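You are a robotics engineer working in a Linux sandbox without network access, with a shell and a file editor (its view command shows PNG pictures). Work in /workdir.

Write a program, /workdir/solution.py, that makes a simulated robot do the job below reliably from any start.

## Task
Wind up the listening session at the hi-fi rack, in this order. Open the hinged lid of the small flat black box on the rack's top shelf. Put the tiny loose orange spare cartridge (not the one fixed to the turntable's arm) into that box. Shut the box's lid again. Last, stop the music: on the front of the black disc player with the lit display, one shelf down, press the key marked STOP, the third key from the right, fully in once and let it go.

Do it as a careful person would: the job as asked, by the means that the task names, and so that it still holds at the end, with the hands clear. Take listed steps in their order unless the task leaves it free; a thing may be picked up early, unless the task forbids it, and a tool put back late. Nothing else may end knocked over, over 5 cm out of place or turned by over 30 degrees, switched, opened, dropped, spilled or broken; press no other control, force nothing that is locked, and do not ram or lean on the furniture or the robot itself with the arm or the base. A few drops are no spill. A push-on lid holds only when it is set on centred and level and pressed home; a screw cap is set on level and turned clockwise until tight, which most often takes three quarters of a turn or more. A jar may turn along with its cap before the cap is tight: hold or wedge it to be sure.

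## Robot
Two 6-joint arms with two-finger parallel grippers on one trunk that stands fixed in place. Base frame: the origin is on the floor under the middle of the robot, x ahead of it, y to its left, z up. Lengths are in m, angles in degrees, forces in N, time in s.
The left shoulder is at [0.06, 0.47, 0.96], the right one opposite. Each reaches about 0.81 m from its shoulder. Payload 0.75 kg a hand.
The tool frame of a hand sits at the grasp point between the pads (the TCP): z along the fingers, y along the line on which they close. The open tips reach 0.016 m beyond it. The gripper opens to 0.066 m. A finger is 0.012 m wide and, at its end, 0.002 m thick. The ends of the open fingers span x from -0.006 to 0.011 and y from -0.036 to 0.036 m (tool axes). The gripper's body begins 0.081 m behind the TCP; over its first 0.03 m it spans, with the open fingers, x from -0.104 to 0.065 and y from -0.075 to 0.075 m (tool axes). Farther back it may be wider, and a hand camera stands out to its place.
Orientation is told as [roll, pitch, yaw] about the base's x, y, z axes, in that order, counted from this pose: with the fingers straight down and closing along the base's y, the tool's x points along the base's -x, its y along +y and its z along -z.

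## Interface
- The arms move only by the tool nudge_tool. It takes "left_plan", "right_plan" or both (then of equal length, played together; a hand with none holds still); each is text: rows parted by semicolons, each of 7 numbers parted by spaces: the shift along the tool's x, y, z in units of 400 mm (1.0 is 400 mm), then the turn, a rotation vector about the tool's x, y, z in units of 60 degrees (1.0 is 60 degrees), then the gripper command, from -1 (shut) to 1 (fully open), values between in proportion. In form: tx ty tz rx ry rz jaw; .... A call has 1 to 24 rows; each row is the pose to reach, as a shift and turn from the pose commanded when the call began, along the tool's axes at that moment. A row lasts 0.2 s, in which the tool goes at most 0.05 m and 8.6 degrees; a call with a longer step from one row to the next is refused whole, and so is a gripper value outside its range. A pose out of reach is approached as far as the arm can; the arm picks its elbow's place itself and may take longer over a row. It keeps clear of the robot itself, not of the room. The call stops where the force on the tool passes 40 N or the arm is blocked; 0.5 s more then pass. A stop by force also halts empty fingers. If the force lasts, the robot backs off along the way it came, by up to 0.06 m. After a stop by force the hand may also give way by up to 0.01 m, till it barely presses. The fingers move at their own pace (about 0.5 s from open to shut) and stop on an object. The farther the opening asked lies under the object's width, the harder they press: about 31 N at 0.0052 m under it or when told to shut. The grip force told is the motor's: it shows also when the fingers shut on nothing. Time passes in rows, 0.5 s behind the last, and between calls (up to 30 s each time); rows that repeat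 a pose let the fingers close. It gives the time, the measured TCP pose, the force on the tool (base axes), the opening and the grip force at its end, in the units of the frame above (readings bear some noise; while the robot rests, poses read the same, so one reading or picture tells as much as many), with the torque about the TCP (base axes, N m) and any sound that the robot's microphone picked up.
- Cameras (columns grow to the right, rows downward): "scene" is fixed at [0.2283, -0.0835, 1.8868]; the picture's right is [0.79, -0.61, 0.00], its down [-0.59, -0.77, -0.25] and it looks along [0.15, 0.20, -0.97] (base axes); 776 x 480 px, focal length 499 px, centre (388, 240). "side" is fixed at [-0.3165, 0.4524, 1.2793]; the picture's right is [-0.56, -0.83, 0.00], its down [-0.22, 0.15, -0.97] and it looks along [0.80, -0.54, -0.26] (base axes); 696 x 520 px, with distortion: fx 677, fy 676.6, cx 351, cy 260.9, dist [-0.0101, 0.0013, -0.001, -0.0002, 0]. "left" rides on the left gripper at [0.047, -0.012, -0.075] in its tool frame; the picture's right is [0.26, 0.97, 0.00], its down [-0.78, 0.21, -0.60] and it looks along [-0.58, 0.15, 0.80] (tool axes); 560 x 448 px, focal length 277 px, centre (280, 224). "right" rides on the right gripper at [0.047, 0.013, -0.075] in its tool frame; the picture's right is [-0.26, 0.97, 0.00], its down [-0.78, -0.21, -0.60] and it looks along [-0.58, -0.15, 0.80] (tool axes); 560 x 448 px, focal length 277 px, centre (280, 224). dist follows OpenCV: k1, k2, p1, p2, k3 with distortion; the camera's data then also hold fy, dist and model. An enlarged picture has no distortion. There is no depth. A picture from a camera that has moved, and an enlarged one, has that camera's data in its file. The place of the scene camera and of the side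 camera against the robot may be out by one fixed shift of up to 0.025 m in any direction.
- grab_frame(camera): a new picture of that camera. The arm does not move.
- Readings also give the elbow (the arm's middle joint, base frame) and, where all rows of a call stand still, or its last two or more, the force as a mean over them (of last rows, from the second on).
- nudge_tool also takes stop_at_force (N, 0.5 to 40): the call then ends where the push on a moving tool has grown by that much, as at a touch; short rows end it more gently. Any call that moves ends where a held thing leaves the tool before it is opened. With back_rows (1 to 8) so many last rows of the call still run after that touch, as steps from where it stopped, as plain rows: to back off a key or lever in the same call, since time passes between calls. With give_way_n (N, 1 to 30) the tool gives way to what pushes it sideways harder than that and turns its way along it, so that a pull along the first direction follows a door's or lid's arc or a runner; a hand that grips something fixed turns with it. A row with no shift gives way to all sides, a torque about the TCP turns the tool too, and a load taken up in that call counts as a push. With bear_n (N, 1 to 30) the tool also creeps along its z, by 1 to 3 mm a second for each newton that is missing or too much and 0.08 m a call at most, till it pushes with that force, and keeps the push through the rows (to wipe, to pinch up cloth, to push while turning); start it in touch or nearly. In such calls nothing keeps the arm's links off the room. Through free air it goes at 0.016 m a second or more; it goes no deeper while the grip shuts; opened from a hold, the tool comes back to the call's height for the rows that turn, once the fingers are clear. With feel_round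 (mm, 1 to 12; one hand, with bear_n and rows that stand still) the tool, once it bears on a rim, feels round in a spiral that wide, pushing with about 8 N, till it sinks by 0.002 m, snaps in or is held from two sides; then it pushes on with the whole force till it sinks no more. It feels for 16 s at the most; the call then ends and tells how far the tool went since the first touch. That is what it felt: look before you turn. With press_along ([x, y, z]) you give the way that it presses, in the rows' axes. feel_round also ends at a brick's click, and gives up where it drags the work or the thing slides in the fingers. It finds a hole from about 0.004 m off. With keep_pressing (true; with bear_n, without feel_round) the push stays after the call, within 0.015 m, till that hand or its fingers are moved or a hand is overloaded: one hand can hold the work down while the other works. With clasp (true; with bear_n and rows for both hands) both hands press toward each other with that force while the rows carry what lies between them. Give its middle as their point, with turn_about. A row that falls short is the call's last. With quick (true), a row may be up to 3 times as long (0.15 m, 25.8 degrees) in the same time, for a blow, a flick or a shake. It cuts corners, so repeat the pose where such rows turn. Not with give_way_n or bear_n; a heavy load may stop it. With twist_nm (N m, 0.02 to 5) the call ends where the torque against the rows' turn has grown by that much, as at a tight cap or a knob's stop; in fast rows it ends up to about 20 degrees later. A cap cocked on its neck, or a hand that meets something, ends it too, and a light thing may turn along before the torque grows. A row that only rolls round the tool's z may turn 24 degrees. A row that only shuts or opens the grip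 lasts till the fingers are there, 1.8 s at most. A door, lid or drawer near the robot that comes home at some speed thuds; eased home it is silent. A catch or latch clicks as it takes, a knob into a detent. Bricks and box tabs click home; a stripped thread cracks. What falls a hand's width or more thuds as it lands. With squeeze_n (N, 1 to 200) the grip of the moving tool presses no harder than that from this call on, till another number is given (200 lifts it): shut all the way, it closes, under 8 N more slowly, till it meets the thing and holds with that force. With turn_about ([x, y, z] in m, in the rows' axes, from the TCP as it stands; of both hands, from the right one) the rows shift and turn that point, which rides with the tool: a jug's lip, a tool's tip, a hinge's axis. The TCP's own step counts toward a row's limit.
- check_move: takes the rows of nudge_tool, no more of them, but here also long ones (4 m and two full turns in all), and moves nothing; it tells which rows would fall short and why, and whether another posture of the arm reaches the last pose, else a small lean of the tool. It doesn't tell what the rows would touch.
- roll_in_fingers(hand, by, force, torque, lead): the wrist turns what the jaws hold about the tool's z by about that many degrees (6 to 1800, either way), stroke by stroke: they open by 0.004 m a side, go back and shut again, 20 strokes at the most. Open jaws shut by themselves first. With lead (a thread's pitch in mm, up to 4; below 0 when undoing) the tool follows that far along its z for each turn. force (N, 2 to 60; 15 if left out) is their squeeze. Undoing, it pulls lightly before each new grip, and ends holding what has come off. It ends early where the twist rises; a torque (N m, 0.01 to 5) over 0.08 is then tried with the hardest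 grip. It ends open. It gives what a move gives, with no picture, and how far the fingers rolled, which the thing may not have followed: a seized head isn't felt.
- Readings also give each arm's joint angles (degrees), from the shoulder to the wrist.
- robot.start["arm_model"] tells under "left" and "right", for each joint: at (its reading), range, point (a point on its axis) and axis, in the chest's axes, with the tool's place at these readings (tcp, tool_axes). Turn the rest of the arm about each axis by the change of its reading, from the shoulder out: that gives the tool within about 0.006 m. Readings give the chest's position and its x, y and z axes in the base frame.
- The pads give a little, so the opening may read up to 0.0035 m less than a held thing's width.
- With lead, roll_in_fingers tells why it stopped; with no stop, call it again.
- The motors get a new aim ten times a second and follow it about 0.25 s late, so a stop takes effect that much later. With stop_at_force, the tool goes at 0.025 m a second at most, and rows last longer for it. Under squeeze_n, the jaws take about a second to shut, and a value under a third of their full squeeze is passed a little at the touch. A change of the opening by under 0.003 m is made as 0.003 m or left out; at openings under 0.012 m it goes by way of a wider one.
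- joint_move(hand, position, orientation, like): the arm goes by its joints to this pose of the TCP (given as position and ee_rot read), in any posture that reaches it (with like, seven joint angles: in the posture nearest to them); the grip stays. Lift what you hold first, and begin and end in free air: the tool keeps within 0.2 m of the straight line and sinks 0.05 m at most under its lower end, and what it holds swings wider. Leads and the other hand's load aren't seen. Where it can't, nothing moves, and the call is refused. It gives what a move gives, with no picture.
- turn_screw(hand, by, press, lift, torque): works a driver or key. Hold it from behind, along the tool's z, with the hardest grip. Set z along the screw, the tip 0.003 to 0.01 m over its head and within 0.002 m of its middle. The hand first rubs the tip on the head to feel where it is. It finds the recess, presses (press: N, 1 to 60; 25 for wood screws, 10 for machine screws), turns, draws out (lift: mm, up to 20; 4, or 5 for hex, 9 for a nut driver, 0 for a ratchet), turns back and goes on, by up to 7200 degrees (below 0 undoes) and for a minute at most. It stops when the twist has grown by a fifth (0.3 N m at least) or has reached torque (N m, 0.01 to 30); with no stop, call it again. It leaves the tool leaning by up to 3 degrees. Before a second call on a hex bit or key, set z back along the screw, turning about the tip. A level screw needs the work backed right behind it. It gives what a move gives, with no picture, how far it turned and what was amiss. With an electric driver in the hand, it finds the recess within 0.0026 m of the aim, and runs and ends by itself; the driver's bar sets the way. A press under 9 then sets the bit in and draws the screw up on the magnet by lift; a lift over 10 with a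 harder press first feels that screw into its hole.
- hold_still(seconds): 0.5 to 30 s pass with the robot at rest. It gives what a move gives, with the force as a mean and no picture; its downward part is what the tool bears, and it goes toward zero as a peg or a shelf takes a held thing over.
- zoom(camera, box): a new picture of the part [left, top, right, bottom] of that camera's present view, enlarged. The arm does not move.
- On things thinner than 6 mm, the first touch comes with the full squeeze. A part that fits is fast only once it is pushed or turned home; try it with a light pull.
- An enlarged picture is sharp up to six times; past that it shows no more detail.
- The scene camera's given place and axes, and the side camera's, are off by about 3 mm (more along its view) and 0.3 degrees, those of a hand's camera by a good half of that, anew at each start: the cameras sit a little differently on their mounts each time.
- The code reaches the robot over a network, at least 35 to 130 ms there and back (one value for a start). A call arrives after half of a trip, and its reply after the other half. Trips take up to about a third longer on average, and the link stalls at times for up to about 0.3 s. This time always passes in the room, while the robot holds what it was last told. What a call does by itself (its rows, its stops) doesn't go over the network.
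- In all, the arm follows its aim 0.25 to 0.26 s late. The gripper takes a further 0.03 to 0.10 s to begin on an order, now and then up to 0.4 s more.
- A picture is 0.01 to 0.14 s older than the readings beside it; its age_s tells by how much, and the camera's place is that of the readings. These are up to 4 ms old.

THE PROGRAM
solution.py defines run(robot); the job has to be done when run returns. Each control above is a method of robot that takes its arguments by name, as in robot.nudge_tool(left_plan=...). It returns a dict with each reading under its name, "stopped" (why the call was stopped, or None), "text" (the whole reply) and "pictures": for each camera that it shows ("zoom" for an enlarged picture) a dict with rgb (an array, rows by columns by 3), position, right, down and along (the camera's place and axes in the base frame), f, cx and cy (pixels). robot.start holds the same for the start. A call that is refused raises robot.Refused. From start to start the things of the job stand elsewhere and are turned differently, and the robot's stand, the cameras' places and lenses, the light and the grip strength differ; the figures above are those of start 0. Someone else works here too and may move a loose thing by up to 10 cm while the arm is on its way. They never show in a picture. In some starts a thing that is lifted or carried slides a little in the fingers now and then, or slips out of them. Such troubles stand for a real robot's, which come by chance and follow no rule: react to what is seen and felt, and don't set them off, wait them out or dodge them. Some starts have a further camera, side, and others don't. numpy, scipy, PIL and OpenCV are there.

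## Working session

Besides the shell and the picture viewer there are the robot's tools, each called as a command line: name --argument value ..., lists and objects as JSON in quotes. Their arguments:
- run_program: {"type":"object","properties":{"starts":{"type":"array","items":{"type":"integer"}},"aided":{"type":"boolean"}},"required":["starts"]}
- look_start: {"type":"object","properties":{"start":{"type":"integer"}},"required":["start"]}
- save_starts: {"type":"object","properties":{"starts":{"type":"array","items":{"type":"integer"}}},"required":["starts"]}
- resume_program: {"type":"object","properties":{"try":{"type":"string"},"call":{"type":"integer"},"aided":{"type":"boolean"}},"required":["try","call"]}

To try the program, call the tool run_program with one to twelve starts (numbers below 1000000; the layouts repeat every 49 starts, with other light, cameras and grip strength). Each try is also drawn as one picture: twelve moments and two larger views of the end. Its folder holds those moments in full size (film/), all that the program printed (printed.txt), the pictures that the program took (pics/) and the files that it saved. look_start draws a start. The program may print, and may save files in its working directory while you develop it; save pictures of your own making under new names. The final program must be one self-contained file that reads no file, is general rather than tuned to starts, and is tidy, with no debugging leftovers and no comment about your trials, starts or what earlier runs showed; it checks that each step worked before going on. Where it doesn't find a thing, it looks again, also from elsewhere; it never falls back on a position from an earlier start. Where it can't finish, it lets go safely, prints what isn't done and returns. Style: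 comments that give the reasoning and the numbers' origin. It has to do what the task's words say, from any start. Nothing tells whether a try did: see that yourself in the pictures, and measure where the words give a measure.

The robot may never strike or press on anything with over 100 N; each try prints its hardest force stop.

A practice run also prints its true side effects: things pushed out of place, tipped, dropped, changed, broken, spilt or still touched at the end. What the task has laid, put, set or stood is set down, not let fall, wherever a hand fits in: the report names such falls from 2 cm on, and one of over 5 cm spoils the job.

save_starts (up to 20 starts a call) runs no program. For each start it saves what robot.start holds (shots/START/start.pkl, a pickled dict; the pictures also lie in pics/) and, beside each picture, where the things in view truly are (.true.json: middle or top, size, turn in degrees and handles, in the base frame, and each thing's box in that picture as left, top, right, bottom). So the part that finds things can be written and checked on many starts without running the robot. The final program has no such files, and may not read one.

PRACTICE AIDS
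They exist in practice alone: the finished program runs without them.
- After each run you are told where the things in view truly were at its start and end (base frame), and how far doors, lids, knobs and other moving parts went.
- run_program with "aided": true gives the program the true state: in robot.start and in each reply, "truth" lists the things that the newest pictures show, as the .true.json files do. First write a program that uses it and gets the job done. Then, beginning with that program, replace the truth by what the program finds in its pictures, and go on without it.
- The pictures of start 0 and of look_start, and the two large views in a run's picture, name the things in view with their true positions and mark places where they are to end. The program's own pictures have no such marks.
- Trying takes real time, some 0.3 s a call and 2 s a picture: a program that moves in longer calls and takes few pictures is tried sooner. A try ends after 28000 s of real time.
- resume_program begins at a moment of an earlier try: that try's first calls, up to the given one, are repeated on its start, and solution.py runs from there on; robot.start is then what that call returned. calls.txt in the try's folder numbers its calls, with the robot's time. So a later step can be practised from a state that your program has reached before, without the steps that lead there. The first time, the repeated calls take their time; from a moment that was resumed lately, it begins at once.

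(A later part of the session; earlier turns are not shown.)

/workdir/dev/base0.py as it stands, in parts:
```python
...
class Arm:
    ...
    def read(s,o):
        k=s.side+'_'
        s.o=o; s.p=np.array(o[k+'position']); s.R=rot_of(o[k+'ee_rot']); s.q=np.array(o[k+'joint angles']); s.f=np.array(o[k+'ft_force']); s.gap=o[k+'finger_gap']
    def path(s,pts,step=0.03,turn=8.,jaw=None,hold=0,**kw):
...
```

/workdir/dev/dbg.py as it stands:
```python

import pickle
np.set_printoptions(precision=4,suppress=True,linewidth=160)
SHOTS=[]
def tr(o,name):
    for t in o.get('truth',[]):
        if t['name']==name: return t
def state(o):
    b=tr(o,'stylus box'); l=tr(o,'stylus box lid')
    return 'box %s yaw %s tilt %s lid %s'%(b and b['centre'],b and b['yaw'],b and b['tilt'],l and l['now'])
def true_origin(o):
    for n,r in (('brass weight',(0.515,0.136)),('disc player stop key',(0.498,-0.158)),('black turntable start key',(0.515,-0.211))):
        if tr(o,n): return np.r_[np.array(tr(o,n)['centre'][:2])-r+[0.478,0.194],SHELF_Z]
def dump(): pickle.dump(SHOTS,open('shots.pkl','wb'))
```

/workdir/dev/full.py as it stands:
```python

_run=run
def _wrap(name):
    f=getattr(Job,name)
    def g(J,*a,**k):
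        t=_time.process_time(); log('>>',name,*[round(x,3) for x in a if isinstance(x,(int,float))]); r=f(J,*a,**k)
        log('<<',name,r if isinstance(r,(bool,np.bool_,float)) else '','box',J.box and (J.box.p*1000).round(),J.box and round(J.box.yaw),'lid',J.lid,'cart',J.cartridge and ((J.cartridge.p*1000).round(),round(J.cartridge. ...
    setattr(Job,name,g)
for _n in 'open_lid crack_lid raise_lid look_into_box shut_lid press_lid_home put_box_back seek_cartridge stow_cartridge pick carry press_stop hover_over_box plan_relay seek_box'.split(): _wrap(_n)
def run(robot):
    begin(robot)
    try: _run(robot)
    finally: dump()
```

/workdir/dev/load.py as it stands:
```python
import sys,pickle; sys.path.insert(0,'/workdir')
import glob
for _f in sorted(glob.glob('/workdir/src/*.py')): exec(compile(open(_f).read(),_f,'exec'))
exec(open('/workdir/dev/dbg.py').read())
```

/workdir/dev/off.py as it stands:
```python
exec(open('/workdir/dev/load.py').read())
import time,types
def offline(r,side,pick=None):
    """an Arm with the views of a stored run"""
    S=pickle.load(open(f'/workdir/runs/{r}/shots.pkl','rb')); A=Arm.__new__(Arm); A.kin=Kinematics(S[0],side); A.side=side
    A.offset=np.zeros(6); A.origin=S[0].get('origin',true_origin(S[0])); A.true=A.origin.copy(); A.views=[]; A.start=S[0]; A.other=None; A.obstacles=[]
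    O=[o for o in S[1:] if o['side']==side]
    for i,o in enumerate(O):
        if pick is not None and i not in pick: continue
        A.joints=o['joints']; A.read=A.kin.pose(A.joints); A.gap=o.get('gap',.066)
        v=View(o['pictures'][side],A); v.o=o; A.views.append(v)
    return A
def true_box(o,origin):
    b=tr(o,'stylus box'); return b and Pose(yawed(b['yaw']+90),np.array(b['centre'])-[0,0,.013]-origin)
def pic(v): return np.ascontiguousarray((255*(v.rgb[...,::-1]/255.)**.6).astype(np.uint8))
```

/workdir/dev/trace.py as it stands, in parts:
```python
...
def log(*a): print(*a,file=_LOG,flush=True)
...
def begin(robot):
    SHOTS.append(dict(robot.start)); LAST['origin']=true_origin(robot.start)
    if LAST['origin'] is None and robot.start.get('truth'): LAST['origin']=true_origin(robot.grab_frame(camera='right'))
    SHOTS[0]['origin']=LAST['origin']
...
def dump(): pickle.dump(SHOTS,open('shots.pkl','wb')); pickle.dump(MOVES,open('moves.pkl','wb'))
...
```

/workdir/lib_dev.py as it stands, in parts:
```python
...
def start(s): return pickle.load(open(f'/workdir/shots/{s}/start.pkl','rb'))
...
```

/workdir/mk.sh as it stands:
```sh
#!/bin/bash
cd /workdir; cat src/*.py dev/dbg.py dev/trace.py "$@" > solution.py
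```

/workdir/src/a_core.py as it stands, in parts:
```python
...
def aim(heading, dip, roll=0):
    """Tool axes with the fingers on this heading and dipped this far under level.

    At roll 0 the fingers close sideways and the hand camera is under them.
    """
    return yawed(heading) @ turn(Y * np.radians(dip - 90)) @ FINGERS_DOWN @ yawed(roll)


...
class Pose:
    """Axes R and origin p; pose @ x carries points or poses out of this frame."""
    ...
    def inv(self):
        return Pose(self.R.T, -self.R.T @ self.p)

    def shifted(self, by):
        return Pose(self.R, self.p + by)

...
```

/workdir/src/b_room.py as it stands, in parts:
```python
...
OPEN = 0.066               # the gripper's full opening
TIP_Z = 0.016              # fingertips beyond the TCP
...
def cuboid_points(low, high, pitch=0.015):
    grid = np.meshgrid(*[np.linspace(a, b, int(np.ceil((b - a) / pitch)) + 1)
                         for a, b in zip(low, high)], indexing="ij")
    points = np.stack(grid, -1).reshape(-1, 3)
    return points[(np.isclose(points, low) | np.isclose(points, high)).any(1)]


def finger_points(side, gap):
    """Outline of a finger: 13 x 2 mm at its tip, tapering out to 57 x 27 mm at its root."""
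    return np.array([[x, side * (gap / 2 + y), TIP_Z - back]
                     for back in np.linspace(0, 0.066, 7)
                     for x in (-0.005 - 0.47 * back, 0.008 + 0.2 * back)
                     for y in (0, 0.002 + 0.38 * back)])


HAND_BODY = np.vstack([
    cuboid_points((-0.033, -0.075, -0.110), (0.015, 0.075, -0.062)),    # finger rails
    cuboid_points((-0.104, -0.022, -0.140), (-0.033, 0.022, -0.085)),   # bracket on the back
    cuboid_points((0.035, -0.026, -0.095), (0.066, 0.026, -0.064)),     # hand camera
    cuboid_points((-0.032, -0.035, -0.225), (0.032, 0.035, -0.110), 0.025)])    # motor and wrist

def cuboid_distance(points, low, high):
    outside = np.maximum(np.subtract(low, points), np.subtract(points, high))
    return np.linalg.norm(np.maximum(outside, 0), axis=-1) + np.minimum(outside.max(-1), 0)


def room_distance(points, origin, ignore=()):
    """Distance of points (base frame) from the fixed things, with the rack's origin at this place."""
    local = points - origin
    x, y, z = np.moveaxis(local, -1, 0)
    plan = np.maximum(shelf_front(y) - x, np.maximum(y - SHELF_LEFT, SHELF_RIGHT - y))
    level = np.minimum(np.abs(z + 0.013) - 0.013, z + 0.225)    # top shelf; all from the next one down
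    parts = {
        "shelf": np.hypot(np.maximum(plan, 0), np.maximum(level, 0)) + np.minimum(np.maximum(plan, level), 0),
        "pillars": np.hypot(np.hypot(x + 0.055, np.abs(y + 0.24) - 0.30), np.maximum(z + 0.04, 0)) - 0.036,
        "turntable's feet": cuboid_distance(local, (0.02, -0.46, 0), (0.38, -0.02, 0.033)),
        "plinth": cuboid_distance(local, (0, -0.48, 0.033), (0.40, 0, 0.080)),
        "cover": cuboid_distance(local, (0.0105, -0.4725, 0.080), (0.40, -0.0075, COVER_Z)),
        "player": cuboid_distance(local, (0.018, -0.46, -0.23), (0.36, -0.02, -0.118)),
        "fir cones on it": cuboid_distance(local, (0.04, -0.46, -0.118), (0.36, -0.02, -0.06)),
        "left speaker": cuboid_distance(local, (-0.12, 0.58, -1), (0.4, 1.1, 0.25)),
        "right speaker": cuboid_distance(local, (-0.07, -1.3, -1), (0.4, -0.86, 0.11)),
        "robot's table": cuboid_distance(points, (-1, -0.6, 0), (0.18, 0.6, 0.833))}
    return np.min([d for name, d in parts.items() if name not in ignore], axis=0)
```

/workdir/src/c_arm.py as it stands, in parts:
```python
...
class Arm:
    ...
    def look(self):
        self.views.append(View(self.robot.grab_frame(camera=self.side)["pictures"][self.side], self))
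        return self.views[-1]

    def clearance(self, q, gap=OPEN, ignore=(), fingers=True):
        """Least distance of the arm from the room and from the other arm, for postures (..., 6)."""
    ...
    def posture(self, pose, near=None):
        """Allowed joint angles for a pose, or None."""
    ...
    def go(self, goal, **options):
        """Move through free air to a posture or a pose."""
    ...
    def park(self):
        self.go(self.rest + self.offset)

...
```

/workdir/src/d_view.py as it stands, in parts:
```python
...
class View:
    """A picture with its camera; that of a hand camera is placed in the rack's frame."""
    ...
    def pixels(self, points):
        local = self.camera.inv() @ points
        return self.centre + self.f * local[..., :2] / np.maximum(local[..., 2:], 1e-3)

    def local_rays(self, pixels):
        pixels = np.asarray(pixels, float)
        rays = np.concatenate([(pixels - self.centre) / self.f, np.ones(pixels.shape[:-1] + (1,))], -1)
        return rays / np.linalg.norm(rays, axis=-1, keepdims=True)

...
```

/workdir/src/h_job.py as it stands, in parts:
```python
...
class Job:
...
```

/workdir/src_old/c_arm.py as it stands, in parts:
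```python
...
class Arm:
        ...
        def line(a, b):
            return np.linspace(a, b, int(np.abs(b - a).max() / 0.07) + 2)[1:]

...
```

```bash
cd /workdir && cat > tr.sh <<'E'
#!/bin/bash
# tr.sh run [from regex] [to regex] [keep cartridge]
sed -E 's/(left|right) joints allow.*//; s/  +/ /g; s/ cart (None|\(array.*\)) cpu/ cpu/' /workdir/runs/$1/trace.txt | awk -v a="${2:-.}" -v b="${3:-ZZZZ}" '$0~a{p=1} p{print} p&&$0~b{exit}' | grep -v '^>>' | if [ -z "$4" ]; then sed -E 's/ \| c [-0-9 ]*y[-0-9]* t[0-9]+//'; else cat; fi | sed -E 's/^([a-z_]{1,9})[a-z_]*:/\1:/' | cut -c1-200
E
./tr.sh 025_start6 '>> open_lid' | grep -v "^<< hover\|stroke:897"
```

```text
tour:828 l n11 t65 tip -40 101 180 h-24 d68 g65 f -14 4 -6 | box -26 62 13 y13 t0 lid -0.0 
<< seek_box box [-26. 61. 0.] 13 lid 0 cpu 0.7
hover_ove:850 l n7 t68 tip -33 67 62 h-40 d64 g58 f 1 0 7 | box 25 54 13 y13 t0 lid -0.0 
tour:828 l n7 t71 tip -41 101 178 h-24 d68 g65 f 0 0 -8 | box 25 54 13 y13 t0 lid -0.0 
<< seek_box box [25. 53. 0.] 13 lid 0 cpu 0.6
hover_ove:850 l n7 t74 tip 16 59 62 h-40 d64 g58 f 2 0 6 | box 25 54 13 y13 t0 lid -0.0 
stroke:889 l n6 t76 tip 28 47 36 h-40 d64 g57 f 3 -1 9 | box 25 53 13 y13 t0 lid -0.0 
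stroke:894 l n25 t82 tip 49 70 37 h-91 d65 g58 f -21 0 2 | box 47 95 13 y-6 t0 lid -0.0 
hover_ove:850 l n17 t88 tip 42 84 57 h-41 d65 g58 f 21 -2 1 | box 47 96 13 y-6 t0 lid -0.0 
stroke:889 l n6 t90 tip 51 89 36 h-40 d64 g58 f 2 0 8 | box 48 96 13 y-6 t0 lid -0.0 
stroke:894 l n25 t96 tip 2 71 38 h-90 d64 g57 f 18 -1 6 | box 2 95 13 y-28 t0 lid -0.0 
hover_ove:850 l n19 t102 tip -8 85 62 h-44 d65 g58 f 0 0 4 | box 0 96 13 y-29 t0 lid -0.0 
stroke:889 l n6 t104 tip 3 89 37 h-44 d64 g58 f -4 0 8 | box 0 95 13 y-28 t0 lid -0.0 
stroke:894 l n26 t110 tip 49 70 37 h-95 d64 g58 f -25 0 2 | box 49 94 13 y-52 t0 lid -0.0 
hover_ove:850 l n13 t115 tip 44 86 63 h-55 d65 g58 f 3 0 5 | box 50 94 13 y-52 t0 lid -0.0 
stroke:889 l n6 t117 tip 54 86 36 h-55 d64 g58 f 6 -1 11 | box 51 93 13 y-52 t0 lid -0.0 
stroke:894 l n25 t123 tip 1 72 38 h-100 d64 g57 f 20 -2 8 | box 3 76 13 y-110 t0 lid -0.0 
hover_ove:850 l n14 t128 tip -5 87 57 h-66 d65 g58 f 19 -1 0 | box 1 77 13 y-110 t0 lid -0.0 
stroke:889 l n7 t130 tip 4 68 37 h-65 d64 g57 f 5 1 12 | box 2 76 13 y-110 t0 lid -0.0 
stroke:894 l n26 t137 tip 59 62 37 h-39 d64 g57 f -17 4 3 | box 54 69 13 y-86 t0 lid -0.0 
hover_ove:850 l n9 t141 tip 49 74 63 h-66 d64 g58 f -18 1 -4 | box 54 69 13 y-86 t0 lid -0.0 
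push_box_:923 l n26 t148 tip 53 159 19 h-90 d-3 g0 f -21 -5 7 | box 54 69 13 y-86 t0 lid -0.0 
push_box_:924 l n4 t149 tip 53 138 10 h-90 d-3 g0 f 23 7 -11 | box 54 69 13 y-86 t0 lid -0.0 
push_box_:927 l n6 t151 tip 54 118 16 h-89 d-3 g0 f 21 7 -10 | box 52 61 13 y-88 t0 lid -0.0 
push_box_:927 l n2 t152 tip 54 117 16 h-89 d-3 g0 f 21 8 -12 | box 51 60 13 y-90 t0 lid -0.0 
push_box_:927 l n2 t153 tip 54 117 16 h-89 d-3 g0 f 22 10 -11 | box 51 60 13 y-90 t0 lid -0.0 
push_box_:927 l n2 t154 tip 55 117 16 h-89 d-4 g0 f 20 13 -11 | box 51 60 13 y-90 t0 lid -0.0 
push_box_:927 l n2 t155 tip 55 117 16 h-88 d-4 g0 f 20 15 -11 | box 51 60 13 y-90 t0 lid -0.0 
push_box_:927 l n2 t156 tip 56 117 16 h-88 d-4 g0 f 19 15 -11 | box 52 60 13 y-90 t0 lid -0.0 
push_box_:927 l n2 t157 tip 56 117 16 h-88 d-4 g0 f 17 19 -11 | box 53 60 13 y-90 t0 lid -0.0 
push_box_:927 l n2 t158 tip 57 117 16 h-87 d-4 g0 f 18 20 -11 | box 53 60 13 y-90 t1 lid -0.0 
crack_lid:942 l n4 t159 tip 58 118 22 h-87 d-4 g16 f 23 19 -13 | box 54 60 18 y-90 t1 lid 0.0 
crack_lid:943 l n9 t162 tip 55 123 22 h-88 d25 g16 f 13 12 -7 | box 53 60 14 y-90 t1 lid -0.0 
crack_lid:946 l n8 t164 tip 54 144 33 h-90 d15 g12 f -20 -7 3 | box 53 60 13 y-90 t0 lid -0.0 
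<< crack_lid False box [54. 66. 0.] -85 lid 0 cpu 0.3
tour:828 l n32 t172 tip -47 81 158 h-19 d62 g65 f 16 -3 4 | box 53 60 13 y-90 t0 lid -0.0 
<< look_into_box box [53. 59. 0.] -90 lid 0 cpu 0.8
hover_ove:850 l n17 t177 tip 49 69 63 h-65 d64 g58 f -19 1 -3 | box 53 60 13 y-90 t0 lid -0.0 
push_box_:923 l n25 t184 tip 54 151 18 h-90 d-3 g0 f 0 0 4 | box 53 60 13 y-90 t0 lid -0.0 
push_box_:924 l n4 t185 tip 52 130 10 h-90 d-3 g0 f 23 6 -12 | box 53 60 13 y-90 t0 lid -0.0 
push_box_:927 l n4 t186 tip 53 117 15 h-89 d-4 g0 f 10 5 -7 | box 53 60 13 y-90 t0 lid -0.0 
push_box_:927 l n2 t188 tip 53 117 16 h-89 d-4 g0 f 20 9 -10 | box 53 60 13 y-90 t0 lid -0.0 
push_box_:927 l n2 t188 tip 53 117 15 h-89 d-4 g0 f 19 11 -10 | box 53 60 13 y-90 t0 lid -0.0 
push_box_:927 l n2 t190 tip 54 117 16 h-89 d-4 g0 f 19 13 -11 | box 54 60 13 y-90 t0 lid -0.0 
push_box_:927 l n2 t191 tip 54 117 16 h-88 d-4 g0 f 19 15 -11 | box 54 60 13 y-90 t0 lid -0.0 
push_box_:927 l n2 t192 tip 54 117 16 h-88 d-4 g0 f 20 17 -11 | box 54 60 13 y-90 t0 lid -0.0 
push_box_:927 l n2 t193 tip 55 116 15 h-88 d-4 g0 f 15 16 -10 | box 56 60 13 y-90 t1 lid -0.0 
push_box_:927 l n2 t194 tip 56 116 15 h-87 d-4 g0 f 14 19 -10 | box 56 60 14 y-90 t1 lid -0.0 
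crack_lid:942 l n4 t195 tip 57 118 26 h-87 d-4 g17 f 20 19 -11 | box 57 60 15 y-90 t2 lid 4.7 
crack_lid:943 l n9 t197 tip 53 122 21 h-88 d25 g16 f 10 10 -6 | box 56 60 13 y-90 t1 lid 2.7 
crack_lid:946 l n8 t200 tip 52 143 32 h-90 d14 g11 f -22 -6 3 | box 55 61 13 y-90 t0 lid 7.4 
<< crack_lid False box [53. 57. 0.] -90 lid 0 cpu 0.4
tour:828 l n20 t204 tip -47 81 157 h-19 d62 g65 f 15 -3 4 | box 55 61 13 y-90 t0 lid 7.4 
<< look_into_box box [64. 57. 0.] -98 lid 0 cpu 0.6
hover_ove:850 l n18 t209 tip 61 66 65 h-69 d65 g57 f -21 2 -3 | box 55 61 13 y-90 t0 lid 7.4 
stroke:889 l n7 t212 tip 62 45 39 h-68 d64 g57 f 8 0 11 | box 56 60 13 y-90 t0 lid 2.3 
stroke:894 l n5 t213 tip 52 60 37 h-68 d63 g57 f 21 -6 7 | box 47 75 13 y-90 t0 lid 2.4 
hover_ove:850 l n2 t216 tip 44 78 56 h-68 d65 g57 f 23 -3 0 | box 46 76 13 y-90 t0 lid 2.6 
push_box_:923 l n20 t221 tip 47 167 19 h-90 d-3 g0 f -20 -6 6 | box 46 76 13 y-90 t0 lid 2.6 
push_box_:924 l n4 t222 tip 46 144 10 h-89 d-3 g0 f 22 8 -11 | box 46 76 13 y-90 t0 lid 2.6 
push_box_:927 l n7 t224 tip 46 117 17 h-90 d-3 g0 f 19 7 -10 | box 45 60 13 y-90 t0 lid 2.6 
push_box_:927 l n2 t225 tip 46 117 17 h-89 d-3 g0 f 14 8 -9 | box 46 60 13 y-90 t0 lid 2.6 
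push_box_:927 l n2 t226 tip 47 117 17 h-89 d-3 g0 f 17 9 -10 | box 46 60 13 y-90 t0 lid 2.6 
push_box_:927 l n2 t227 tip 47 117 16 h-89 d-3 g0 f 19 13 -10 | box 47 60 13 y-90 t0 lid 2.6 
push_box_:927 l n2 t228 tip 47 117 16 h-89 d-4 g0 f 19 15 -11 | box 47 60 13 y-90 t0 lid 2.6 
push_box_:927 l n2 t229 tip 48 117 16 h-88 d-4 g0 f 17 16 -10 | box 48 60 13 y-90 t0 lid 2.6 
push_box_:927 l n2 t230 tip 48 117 16 h-88 d-4 g0 f 17 19 -9 | box 48 60 13 y-90 t0 lid 2.6 
push_box_:927 l n2 t231 tip 49 117 16 h-88 d-3 g0 f 16 20 -10 | box 48 60 13 y-90 t1 lid 2.6 
crack_lid:942 l n4 t233 tip 50 117 23 h-87 d-4 g17 f 21 17 -13 | box 50 59 16 y-90 t3 lid 4.6 
crack_lid:943 l n9 t235 tip 47 116 24 h-89 d25 g16 f 13 8 -5 | box 47 60 16 y-90 t3 lid 7.8 
<< crack_lid True box [46. 72. 0.] -91 lid 0 cpu 0.3
raise_lid:952 l n4 t237 tip 48 121 30 h-88 d35 g29 f -1 5 -6 | box 49 62 13 y-90 t0 lid 13.7 
raise_lid:953 l n3 t238 tip 46 112 39 h-89 d35 g45 f -1 2 -6 | box 49 63 13 y-90 t0 lid 26.0 
raise_lid:957 l n18 t242 tip 46 16 76 h-89 d25 g45 f 0 1 4 | box 49 67 13 y-90 t0 lid 88.8 
raise_lid:958 l n6 t244 tip 44 108 94 h-90 d26 g45 f -19 -4 -1 | box 49 67 13 y-90 t0 lid 88.8 
<< raise_lid box [46. 69. 0.] -90 lid 92 cpu 0.1
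tour:828 l n17 t248 tip -53 80 157 h-20 d62 g65 f 15 -3 5 | box 49 67 13 y-90 t0 lid 88.8 
<< look_into_box box [48. 64. -0.] -90 lid 88.0 cpu 1.6
<< open_lid box [48. 64. -0.] -90 lid 88.0 cpu 10.0
stow_cart:1067 r n2 t251 tip -278 -731 297 h-11 d79 g65 f 0 0 0 | box 49 67 13 y-90 t0 lid 88.8 
pick:1092 l n32 t258 tip -40 -310 43 h-7 d45 g65 f -2 1 3 | box 49 67 13 y-90 t0 lid 88.8 
pick:1097 l n4 t260 tip -31 -313 28 h-7 d45 g49 f -16 26 -1 | box 49 67 13 y-90 t0 lid 88.8 
pick:1099 l n5 t262 tip -22 -315 9 h-7 d44 g49 f 0 -2 4 | box 49 67 13 y-90 t0 lid 88.8 
pick:1100 l n3 t263 tip -22 -315 8 h-7 d44 g28 f -13 21 0 | box 49 67 13 y-90 t0 lid 88.8 
<< pick True box [48. 64. -0.] -90 lid 88.0 cpu 0.3
carry:1109 l n47 t274 tip 51 76 42 h-30 d55 g26 f -15 2 -1 | box 49 67 13 y-90 t0 lid 88.8 
carry:1112 l n7 t276 tip 56 77 15 h-29 d54 g26 f 4 -1 9 | box 49 67 13 y-90 t0 lid 88.8 
let_go:1116 l n3 t278 tip 57 77 15 h-29 d54 g41 f 3 -1 1 | box 49 67 13 y-90 t0 lid 88.8 
let_go:1118 l n7 t280 tip 43 85 46 h-29 d55 g41 f 9 -2 -6 | box 49 67 13 y-90 t0 lid 88.8 
<< carry box [48. 64. -0.] -90 lid 88.0 cpu 0.2
tour:828 l n9 t283 tip -52 80 156 h-19 d62 g65 f 15 -3 2 | box 49 67 13 y-90 t0 lid 88.8 
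<< look_into_box box [48. 64. -0.] -90 lid 87.0 cpu 1.5
<< stow_cartridge box [48. 64. -0.] -90 lid 87.0 cpu 2.3
push_box_:923 l n18 t289 tip 48 142 38 h-90 d30 g65 f 7 3 -5 | box 49 67 13 y-90 t0 lid 88.8 
push_box_:924 l n4 t290 tip 49 121 38 h-90 d30 g65 f 25 4 -5 | box 49 67 13 y-90 t0 lid 88.8 
push_box_:927 l n5 t292 tip 50 107 44 h-89 d30 g65 f 24 9 -4 | box 49 67 13 y-90 t0 lid 88.8 
push_box_:927 l n2 t293 tip 50 107 44 h-89 d30 g65 f 22 9 -4 | box 49 67 13 y-90 t0 lid 88.7 
push_box_:927 l n2 t294 tip 51 107 44 h-88 d30 g65 f 23 11 -3 | box 49 66 13 y-90 t0 lid 88.3 
push_box_:927 l n2 t295 tip 52 107 43 h-88 d30 g65 f 23 13 -4 | box 49 66 13 y-90 t0 lid 87.2 
shut_lid:984 l n8 t297 tip 48 121 46 h-90 d26 g49 f -20 -4 1 | box 49 66 13 y-90 t0 lid 67.8 
shut_lid:985 l n6 t299 tip 49 143 43 h-89 d21 g30 f -5 -1 2 | box 49 66 13 y-90 t0 lid 67.8 
tour:828 l n33 t307 tip -52 81 157 h-20 d62 g65 f 16 -3 4 | box 49 66 13 y-90 t0 lid 67.8 
<< look_into_box box [48. 64. -0.] -90 lid 68.0 cpu 1.8
push_box_:923 l n27 t315 tip 48 143 46 h-90 d30 g65 f 3 0 4 | box 49 66 13 y-90 t0 lid 67.8 
push_box_:924 l n4 t317 tip 49 121 39 h-90 d30 g65 f 24 5 -4 | box 49 66 13 y-90 t0 lid 67.8 
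push_box_:927 l n5 t318 tip 50 106 43 h-89 d30 g65 f 23 7 -3 | box 50 65 13 y-90 t0 lid 67.7 
push_box_:927 l n2 t319 tip 50 106 43 h-89 d30 g65 f 24 8 -3 | box 52 65 13 y-90 t0 lid 67.3 
push_box_:927 l n2 t320 tip 50 106 42 h-88 d30 g65 f 15 10 -4 | box 58 65 13 y-90 t0 lid 66.5 
push_box_:927 l n2 t321 tip 51 105 42 h-88 d30 g65 f 16 13 -4 | box 66 65 13 y-90 t0 lid 65.2 
push_box_:927 l n2 t322 tip 51 105 41 h-88 d31 g65 f 22 15 -3 | box 74 65 13 y-90 t0 lid 63.5 
push_box_:927 l n2 t323 tip 52 105 41 h-88 d31 g65 f 22 16 -3 | box 76 65 13 y-90 t0 lid 54.7 
push_box_:927 l n2 t324 tip 52 103 41 h-88 d31 g65 f 22 17 -4 | box 76 64 13 y-90 t0 lid 34.4 
push_box_:927 l n2 t325 tip 52 103 40 h-87 d31 g65 f 23 17 -4 | box 76 64 13 y-90 t0 lid 34.3 
shut_lid:984 l n10 t328 tip 48 122 45 h-89 d26 g49 f -21 -5 1 | box 76 64 13 y-90 t0 lid 29.8 
shut_lid:985 l n6 t330 tip 47 142 41 h-90 d21 g30 f -20 -6 2 | box 76 64 13 y-90 t0 lid 29.8 
tour:828 l n26 t336 tip -52 81 156 h-19 d62 g65 f 15 -4 4 | box 76 64 13 y-90 t0 lid 29.8 
tour:828 l n9 t341 tip -42 80 96 h-20 d50 g65 f 15 -4 0 | box 76 64 13 y-90 t0 lid 29.8 
tour:828 l n12 t345 tip -82 92 186 h-14 d68 g65 f 1 0 -8 | box 76 64 13 y-90 t0 lid 29.8 
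tour:828 l n6 t349 tip -41 101 179 h-25 d67 g65 f -14 2 -6 | box 76 64 13 y-90 t0 lid 29.8 
<< seek_box box [105. 42. 0.] -127 lid 0 cpu 0.5
<< look_into_box box [105. 42. 0.] -127 lid 0 cpu 5.7
press_lid:994 l n17 t354 tip 105 85 64 h-79 d65 g19 f -32 1 -7 | box 76 64 13 y-90 t0 lid 18.4 
press_lid:996 l n6 t355 tip 107 86 40 h-78 d65 g19 f 23 -1 5 | box 76 64 13 y-90 t0 lid 3.2 
press_lid:996 l n2 t356 tip 108 85 39 h-78 d65 g19 f 22 -1 4 | box 76 64 13 y-90 t0 lid 2.6 
press_lid:996 l n2 t357 tip 108 86 38 h-78 d64 g20 f 27 -1 8 | box 76 64 13 y-90 t0 lid 2.2 
press_lid:996 l n2 t358 tip 108 86 38 h-77 d64 g20 f 26 -1 12 | box 76 63 13 y-90 t0 lid 2.1 
press_lid:996 l n2 t359 tip 109 86 37 h-77 d64 g20 f 14 0 10 | box 76 63 13 y-90 t0 lid 2.0 
press_lid:996 l n2 t360 tip 109 86 37 h-76 d63 g20 f 20 0 17 | box 77 63 13 y-90 t0 lid 1.8 
press_lid:996 l n2 t362 tip 109 86 37 h-76 d63 g20 f 11 0 18 | box 77 63 13 y-90 t0 lid 1.7 
press_lid:1000 l n3 t363 tip 110 86 69 h-76 d63 g19 f -31 1 -7 | box 77 63 13 y-90 t0 lid 2.6 
<< press_lid_home True box [105. 42. 0.] -127 lid 0 cpu 0.2
<< shut_lid box [105. 42. 0.] -127 lid 0 cpu 8.2
```

```bash
cd /workdir && cat > dev/p4.py <<'E'
def run(robot):
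    begin(robot); J=Job(robot); L,R=J.left,J.right
    L.origin=R.origin=LAST['origin']; O=L.origin
    def zoom(cam,P,r):
        v=View(robot.start['pictures'][cam]); u,w=v.pixels(P); k=v.f*r/np.linalg.norm(P-v.camera.p); H,W=v.rgb.shape[:2]
        b=[max(0,int(u-k*1.3)),max(0,int(w-k)),min(W,int(u+k*1.3)),min(H,int(w+k))]
        o=robot.zoom(camera=cam,box=b); SHOTS.append(dict(o,side='zoom',read=(R.read.R,R.read.p),gap=R.gap))
    for roll,jaw in ((0,0),(0,OPEN),(90,0),(-90,0),(170,0)):
        P=Pose(aim(20,3,roll),np.array([0.45,-0.1,1.3])-O); q=R.posture(P)
        if q is None: log('no',roll); continue
        R.go(q,jaw=jaw); zoom('scene',R.read@(-0.11*Z),0.16)
    R.park()
    for p,h,d in (((0.22,0.50,0.95),-90,25),((0.25,0.62,0.80),-100,20),((0.24,0.55,0.85),-110,45)):
        for roll in (0,90,-90,180):
            q=L.posture(Pose(aim(h,d,roll),np.array(p)-O))
            if q is not None and L.clearance(q)>0.02:
                try: L.go(q,jaw=OPEN); L.look(); break
                except Failed: pass
    dump()
E
./mk.sh dev/p4.py
```

```text
(no output)
```

run_program --starts '[6]' --aided true

```text
start 6: the program ran to its end; ended at 56 s after 23 calls; force stops 0; side effects: none; picture: runs/026_start6/film.png
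truly, at the start (base frame, m): stylus box lid middle [0.501, 0.306, 0.916], turned to -0.0 degrees (shut 0.0, open 105.0); spare cartridge middle [0.503, -0.066, 0.893], turned 1.0 degrees; stylus box middle [0.502, 0.306, 0.899], turned -77.0 degrees; disc player stop key middle [0.548, -0.108, 0.701], slid to -0.0 (shut 0.0, open 0.002); brass weight middle [0.565, 0.186, 0.986], turned -90.0 degrees; fir cone middle [0.601, -0.728, 0.967], turned -96.0 degrees; black turntable start key middle [0.565, -0.161, 0.98], slid to -0.0 (shut 0.0, open 0.002)
truly, at the end (base frame, m): stylus box lid middle [0.501, 0.306, 0.916], turned to -0.0 degrees (shut 0.0, open 105.0); spare cartridge middle [0.503, -0.066, 0.893], turned 1.0 degrees; stylus box middle [0.502, 0.306, 0.899], turned -77.0 degrees; disc player stop key middle [0.548, -0.108, 0.701], slid to -0.0 (shut 0.0, open 0.002)
truly, parts that move: stylus box lid turns from 0 (shut) to 105 (open) degrees: -0 at the start, -0 to -0 on the way, -0 at the end; disc player stop key slides from 0 (shut) to 2 (open) mm: -0 at the start, -0 to -0 on the way, -0 at the end; black turntable start key slides from 0 (shut) to 2 (open) mm: -0 at the start, -0 to -0 on the way, -0 at the end; black turntable speed key slides from 0 (shut) to 2 (open) mm: -0 at the start, -0 to -0 on the way, -0 at the end; turntable lid turns from 0 (shut) to 75 (open) degrees: -0 at the start, -0 to -0 on the way, -0 at the end
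```

```bash
cd /workdir && ls runs/026_start6/pics/*.png; cat > dev/e18.py <<'E'
exec(open('/workdir/dev/off.py').read())
S=pickle.load(open('runs/026_start6/shots.pkl','rb')); out=[]
for o in S[1:]:
    if o['side']=='zoom':
        v=View(o['pictures']['zoom']); P=Pose(*o['read']); im=pic(v)
        for lo,hi in (((-0.033, -0.075, -0.110), (0.015, 0.075, -0.062)),((-0.104, -0.022, -0.140), (-0.033, 0.022, -0.085)),((0.035, -0.026, -0.095), (0.066, 0.026, -0.064)),((-0.032, -0.035, -0.225), (0.032, 0.035, -0.110))):
            C=np.array([[x,y,z] for x in(lo[0],hi[0]) for y in (lo[1],hi[1]) for z in (lo[2],hi[2])]); U=v.pixels(P@C).astype(int)
            for i in range(8):
                for b in (1,2,4):
                    if not i&b: cv2.line(im,tuple(U[i]),tuple(U[i|b]),(0,255,0),1)
        out.append(cv2.resize(im,(560,430)))
    else:
        v=View(o['pictures']['left']); out.append(cv2.resize(pic(v),(560,430)))
while len(out)%3: out.append(out[0]*0)
cv2.imwrite('pics/m.png',np.vstack([np.hstack(out[i:i+3]) for i in range(0,len(out),3)]))
E
python3 dev/e18.py
```

```text
runs/026_start6/pics/000_left.png
runs/026_start6/pics/000_right.png
runs/026_start6/pics/000_scene.png
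runs/026_start6/pics/000_side.png
runs/026_start6/pics/005_zoom.png
runs/026_start6/pics/007_zoom.png
runs/026_start6/pics/010_zoom.png
runs/026_start6/pics/014_zoom.png
runs/026_start6/pics/019_zoom.png
runs/026_start6/pics/026_left.png
runs/026_start6/pics/029_left.png
runs/026_start6/pics/031_left.png
```

View /workdir/pics/m.png

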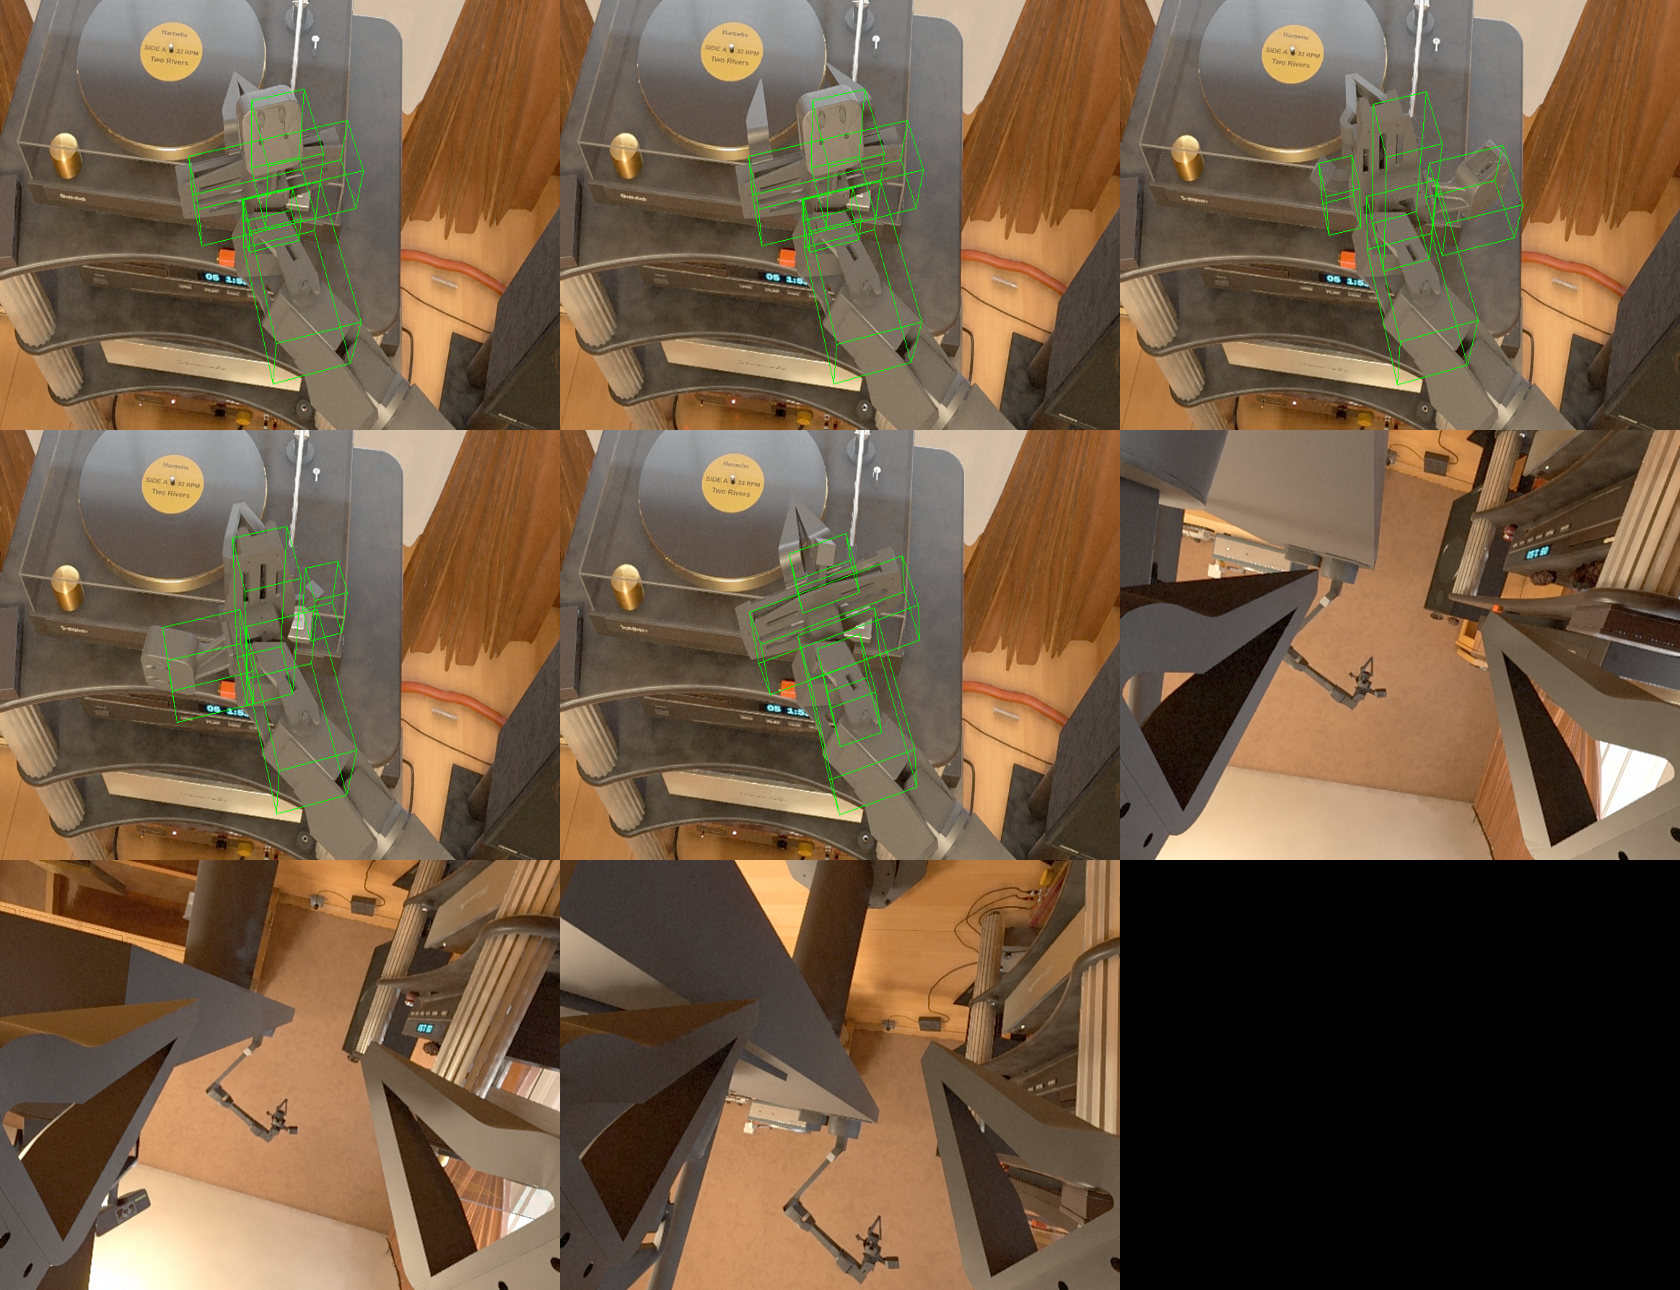

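```bash
cd /workdir && cat > dev/e19.py <<'E'
exec(open('/workdir/dev/off.py').read())
S=pickle.load(open('runs/026_start6/shots.pkl','rb')); out=[]
Zs=[o for o in S[1:] if o['side']=='zoom']
for i,tip in ((0,(235,72)),(2,(232,75)),(3,(238,73)),(4,(237,77))):
    o=Zs[i]; v=View(o['pictures']['zoom']); P=Pose(*o['read']); H,W=v.rgb.shape[:2]
    t=np.array(tip)*[W/560,H/430]; T=P@[0.002,0,TIP_Z]; d=np.linalg.norm(T-v.camera.p); ray=v.local_rays(t)@v.camera.R.T
    P=P.shifted(v.camera.p+ray*d-T)
    # rectified view on the tool plane that faces the camera
    u,w=np.meshgrid(np.arange(-.13,.13,.0004),np.arange(.03,-.27,-.0004))
    pts=np.stack([0*u-.009,u,w],-1) if i in(0,4) else np.stack([u,0*u,w],-1)
    im=cv2.remap(pic(v),*np.moveaxis(v.pixels(P@pts).astype(np.float32),-1,0),cv2.INTER_CUBIC)
    for k in range(-12,13,2): cv2.line(im,(325+25*k,0),(325+25*k,750),(0,255,0) if k==0 else (90,160,90),1); cv2.putText(im,str(k),(325+25*k+2,12),0,.4,(0,255,0))
    for k in range(2,-27,-2): cv2.line(im,(0,75-25*k),(650,75-25*k),(0,255,0) if k==0 else (90,160,90),1); cv2.putText(im,str(k),(2,75-25*k-2),0,.4,(0,255,0))
    print(i,(P.inv()@v.camera.p).round(2)); out.append(im)
cv2.imwrite('pics/m.png',np.vstack([np.hstack(out[:2]),np.hstack(out[2:])]))
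E
python3 dev/e19.py
```

```text
0 [-0.5   0.1  -0.46]
2 [ 0.09  0.5  -0.45]
3 [-0.09 -0.5  -0.46]
4 [ 0.51 -0.01 -0.45]
```

View /workdir/pics/m.png

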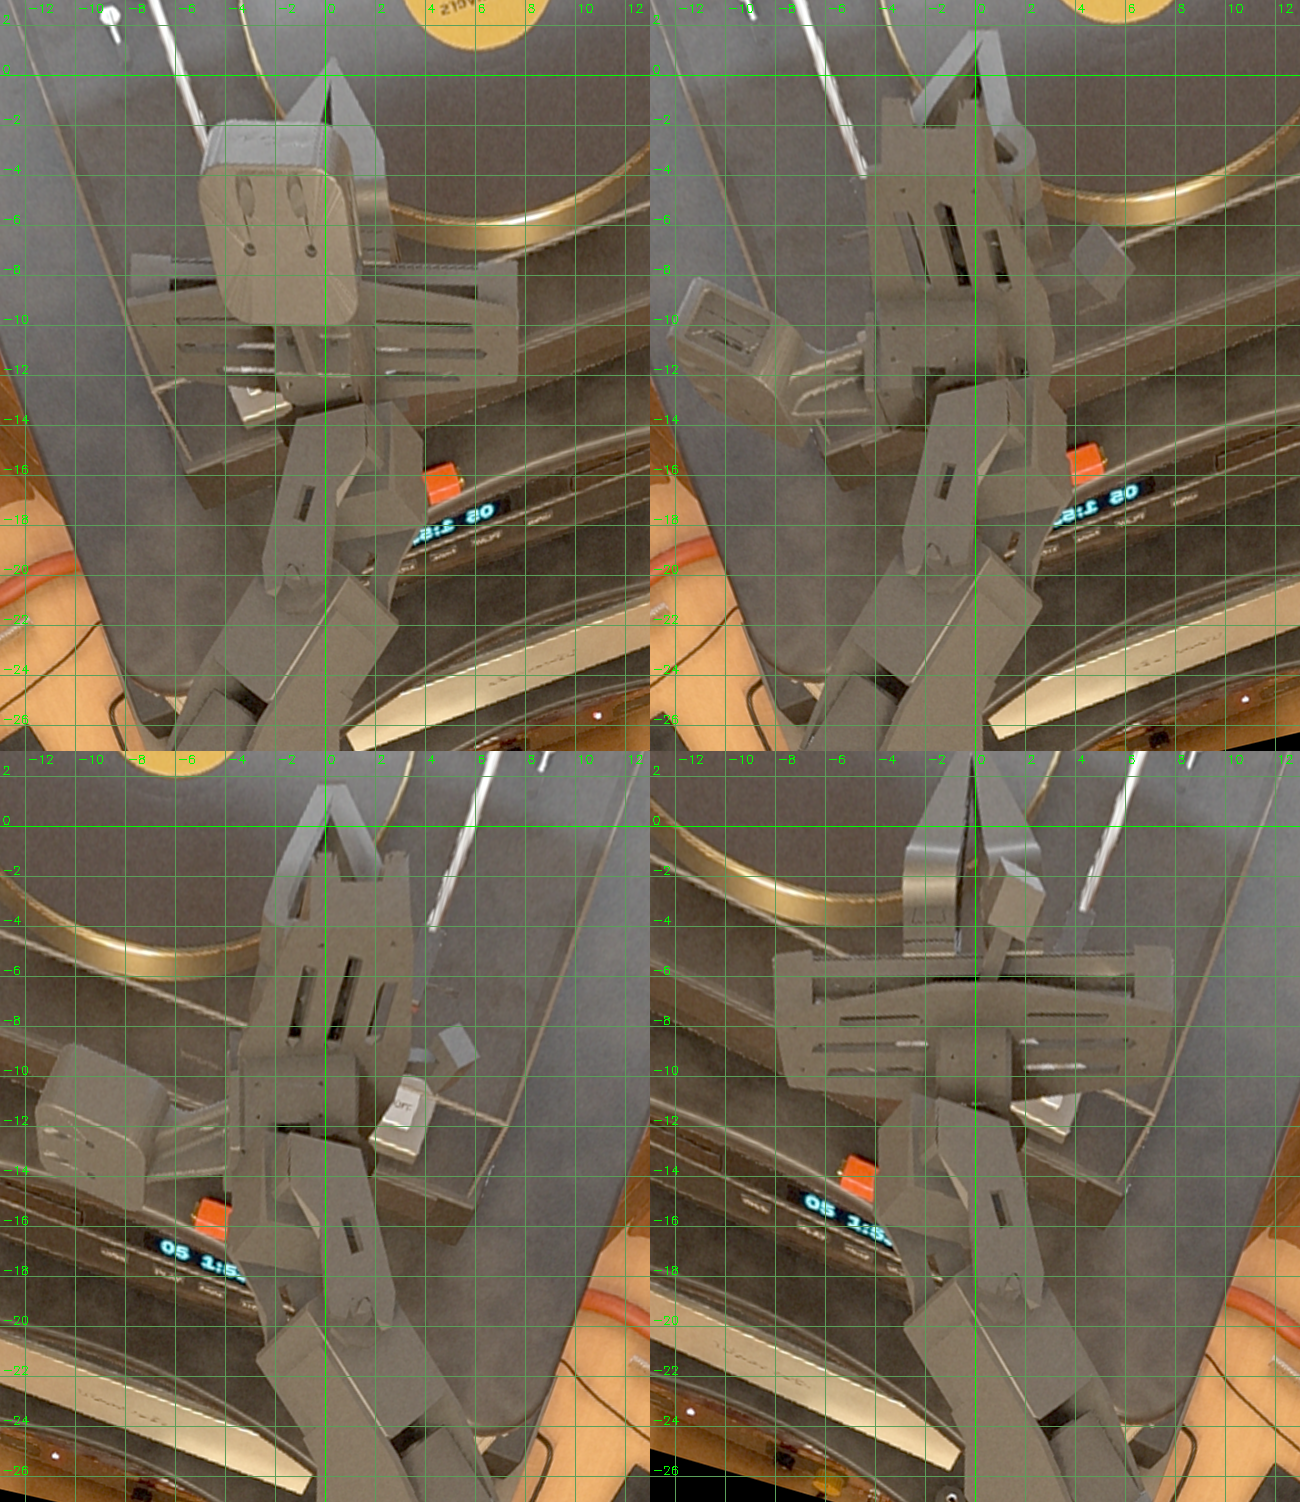

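```bash
cd /workdir && python3 - <<'E'
s=open('src/b_room.py').read()
s=s.replace('''    cuboid_points((-0.033, -0.075, -0.110), (0.015, 0.075, -0.062)),    # finger rails
    cuboid_points((-0.104, -0.022, -0.140), (-0.033, 0.022, -0.085)),   # bracket on the back
    cuboid_points((0.035, -0.026, -0.095), (0.066, 0.026, -0.064)),     # hand camera
    cuboid_points((-0.032, -0.035, -0.225), (0.032, 0.035, -0.110), 0.025)])    # motor and wrist''','''    cuboid_points((-0.021, -0.076, -0.112), (0.021, 0.076, -0.076)),    # finger rails
    cuboid_points((-0.110, -0.022, -0.148), (-0.033, 0.022, -0.092)),   # bracket on the back
    cuboid_points((0.035, -0.026, -0.092), (0.065, 0.026, -0.061)),     # hand camera
    cuboid_points((-0.032, -0.035, -0.225), (0.032, 0.035, -0.112), 0.02)])    # motor and wrist''')
s=s.replace('''                     for back in np.linspace(0, 0.066, 7)
                     for x in (-0.005 - 0.47 * back, 0.008 + 0.2 * back)
                     for y in (0, 0.002 + 0.38 * back)])''','''                     for back in np.linspace(0, 0.066, 7)
                     for x in (-0.005 - 0.47 * back, 0.008 + 0.2 * back)
                     for y in (0, 0.002 + 0.38 * back)])''')
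s=s.replace('cuboid_distance(points, (-1, -0.6, 0), (0.18, 0.6, 0.833))','cuboid_distance(points, (-1, -0.6, 0.76), (0.18, 0.6, 0.833))')
open('src/b_room.py','w').write(s)
E
./mk.sh dev/full.py; cat dev/e16.py; python3 - <<'E'
import sys; sys.path.insert(0,'/workdir')
exec(open('/workdir/dev/off.py').read())
S=pickle.load(open('runs/026_start6/shots.pkl','rb'))
o=[o for o in S[1:] if o['side']=='left']
ims=[]
for k in o:
    v=View(k['pictures']['left']); im=cv2.resize(pic(v),None,fx=2,fy=2,interpolation=cv2.INTER_CUBIC); print(v.camera.p)
    for z in (0.833,0.76):
        U=v.pixels(np.array([[0.18,y,z] for y in np.linspace(-.6,.4,30)]+[[x,-.6,z] for x in np.linspace(-.2,.18,10)]))*2
        for u in U: cv2.circle(im,tuple(np.clip(u,-9999,9999).astype(int)),2,(0,255,0) if z>.8 else (0,0,255),-1)
    ims.append(im[100:700,200:800])
cv2.imwrite('pics/m.png',np.hstack(ims))
E
```

```text
exec(open('/workdir/dev/off.py').read())
from lib_dev import start, rack_d
print(sorted({tuple(float(x) for x in rack_d(n).round(2)) for n in range(30)}))
A=offline('019_start3','right',pick=[]); A.joints=np.radians([-3.5,-30,91,0,110,0]); print(np.degrees(A.kin.low),np.degrees(A.kin.high))
F=np.vstack([finger_points(s,0) for s in(-1,1)])
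for dx in (-.15,-.1,-.05,0,.05):
  for dy in (-.15,-.05,.1):
    A.origin=np.array([.478+dx,.194+dy,.886]); R_=[]
    for roll in (0,45,-45,90,-90,135,-135,180):
      best=None
      for dip in (10,20,30,40,50,60):
        for h in (-45,-30,-15,0,15,30,45):
            R=aim(h,dip,roll); lead=F[(F@R.T)[:,0].argmax()]
            q=A.posture(with_point_at(STOP_KEY,R,lead))
            if q is None: continue
            path=A.track([with_point_at(STOP_KEY-0.04*X,R,lead)],q)
            if path is None: continue
            c=A.clearance(np.vstack([q,path]),0,fingers=False).min(); s=min(c,.02)-1e-4*dip-1e-4*abs(h)
            if best is None or s>best[0]: best=(s,roll,dip,h,round(c*1000))
      if best: R_.append(best)
    print(dx,dy,[b[1:] for b in sorted(R_,reverse=True)[:4]])
[0.2069 0.5879 0.9379]
[0.2545 0.7093 0.7815]
[0.2576 0.6373 0.8674]
```

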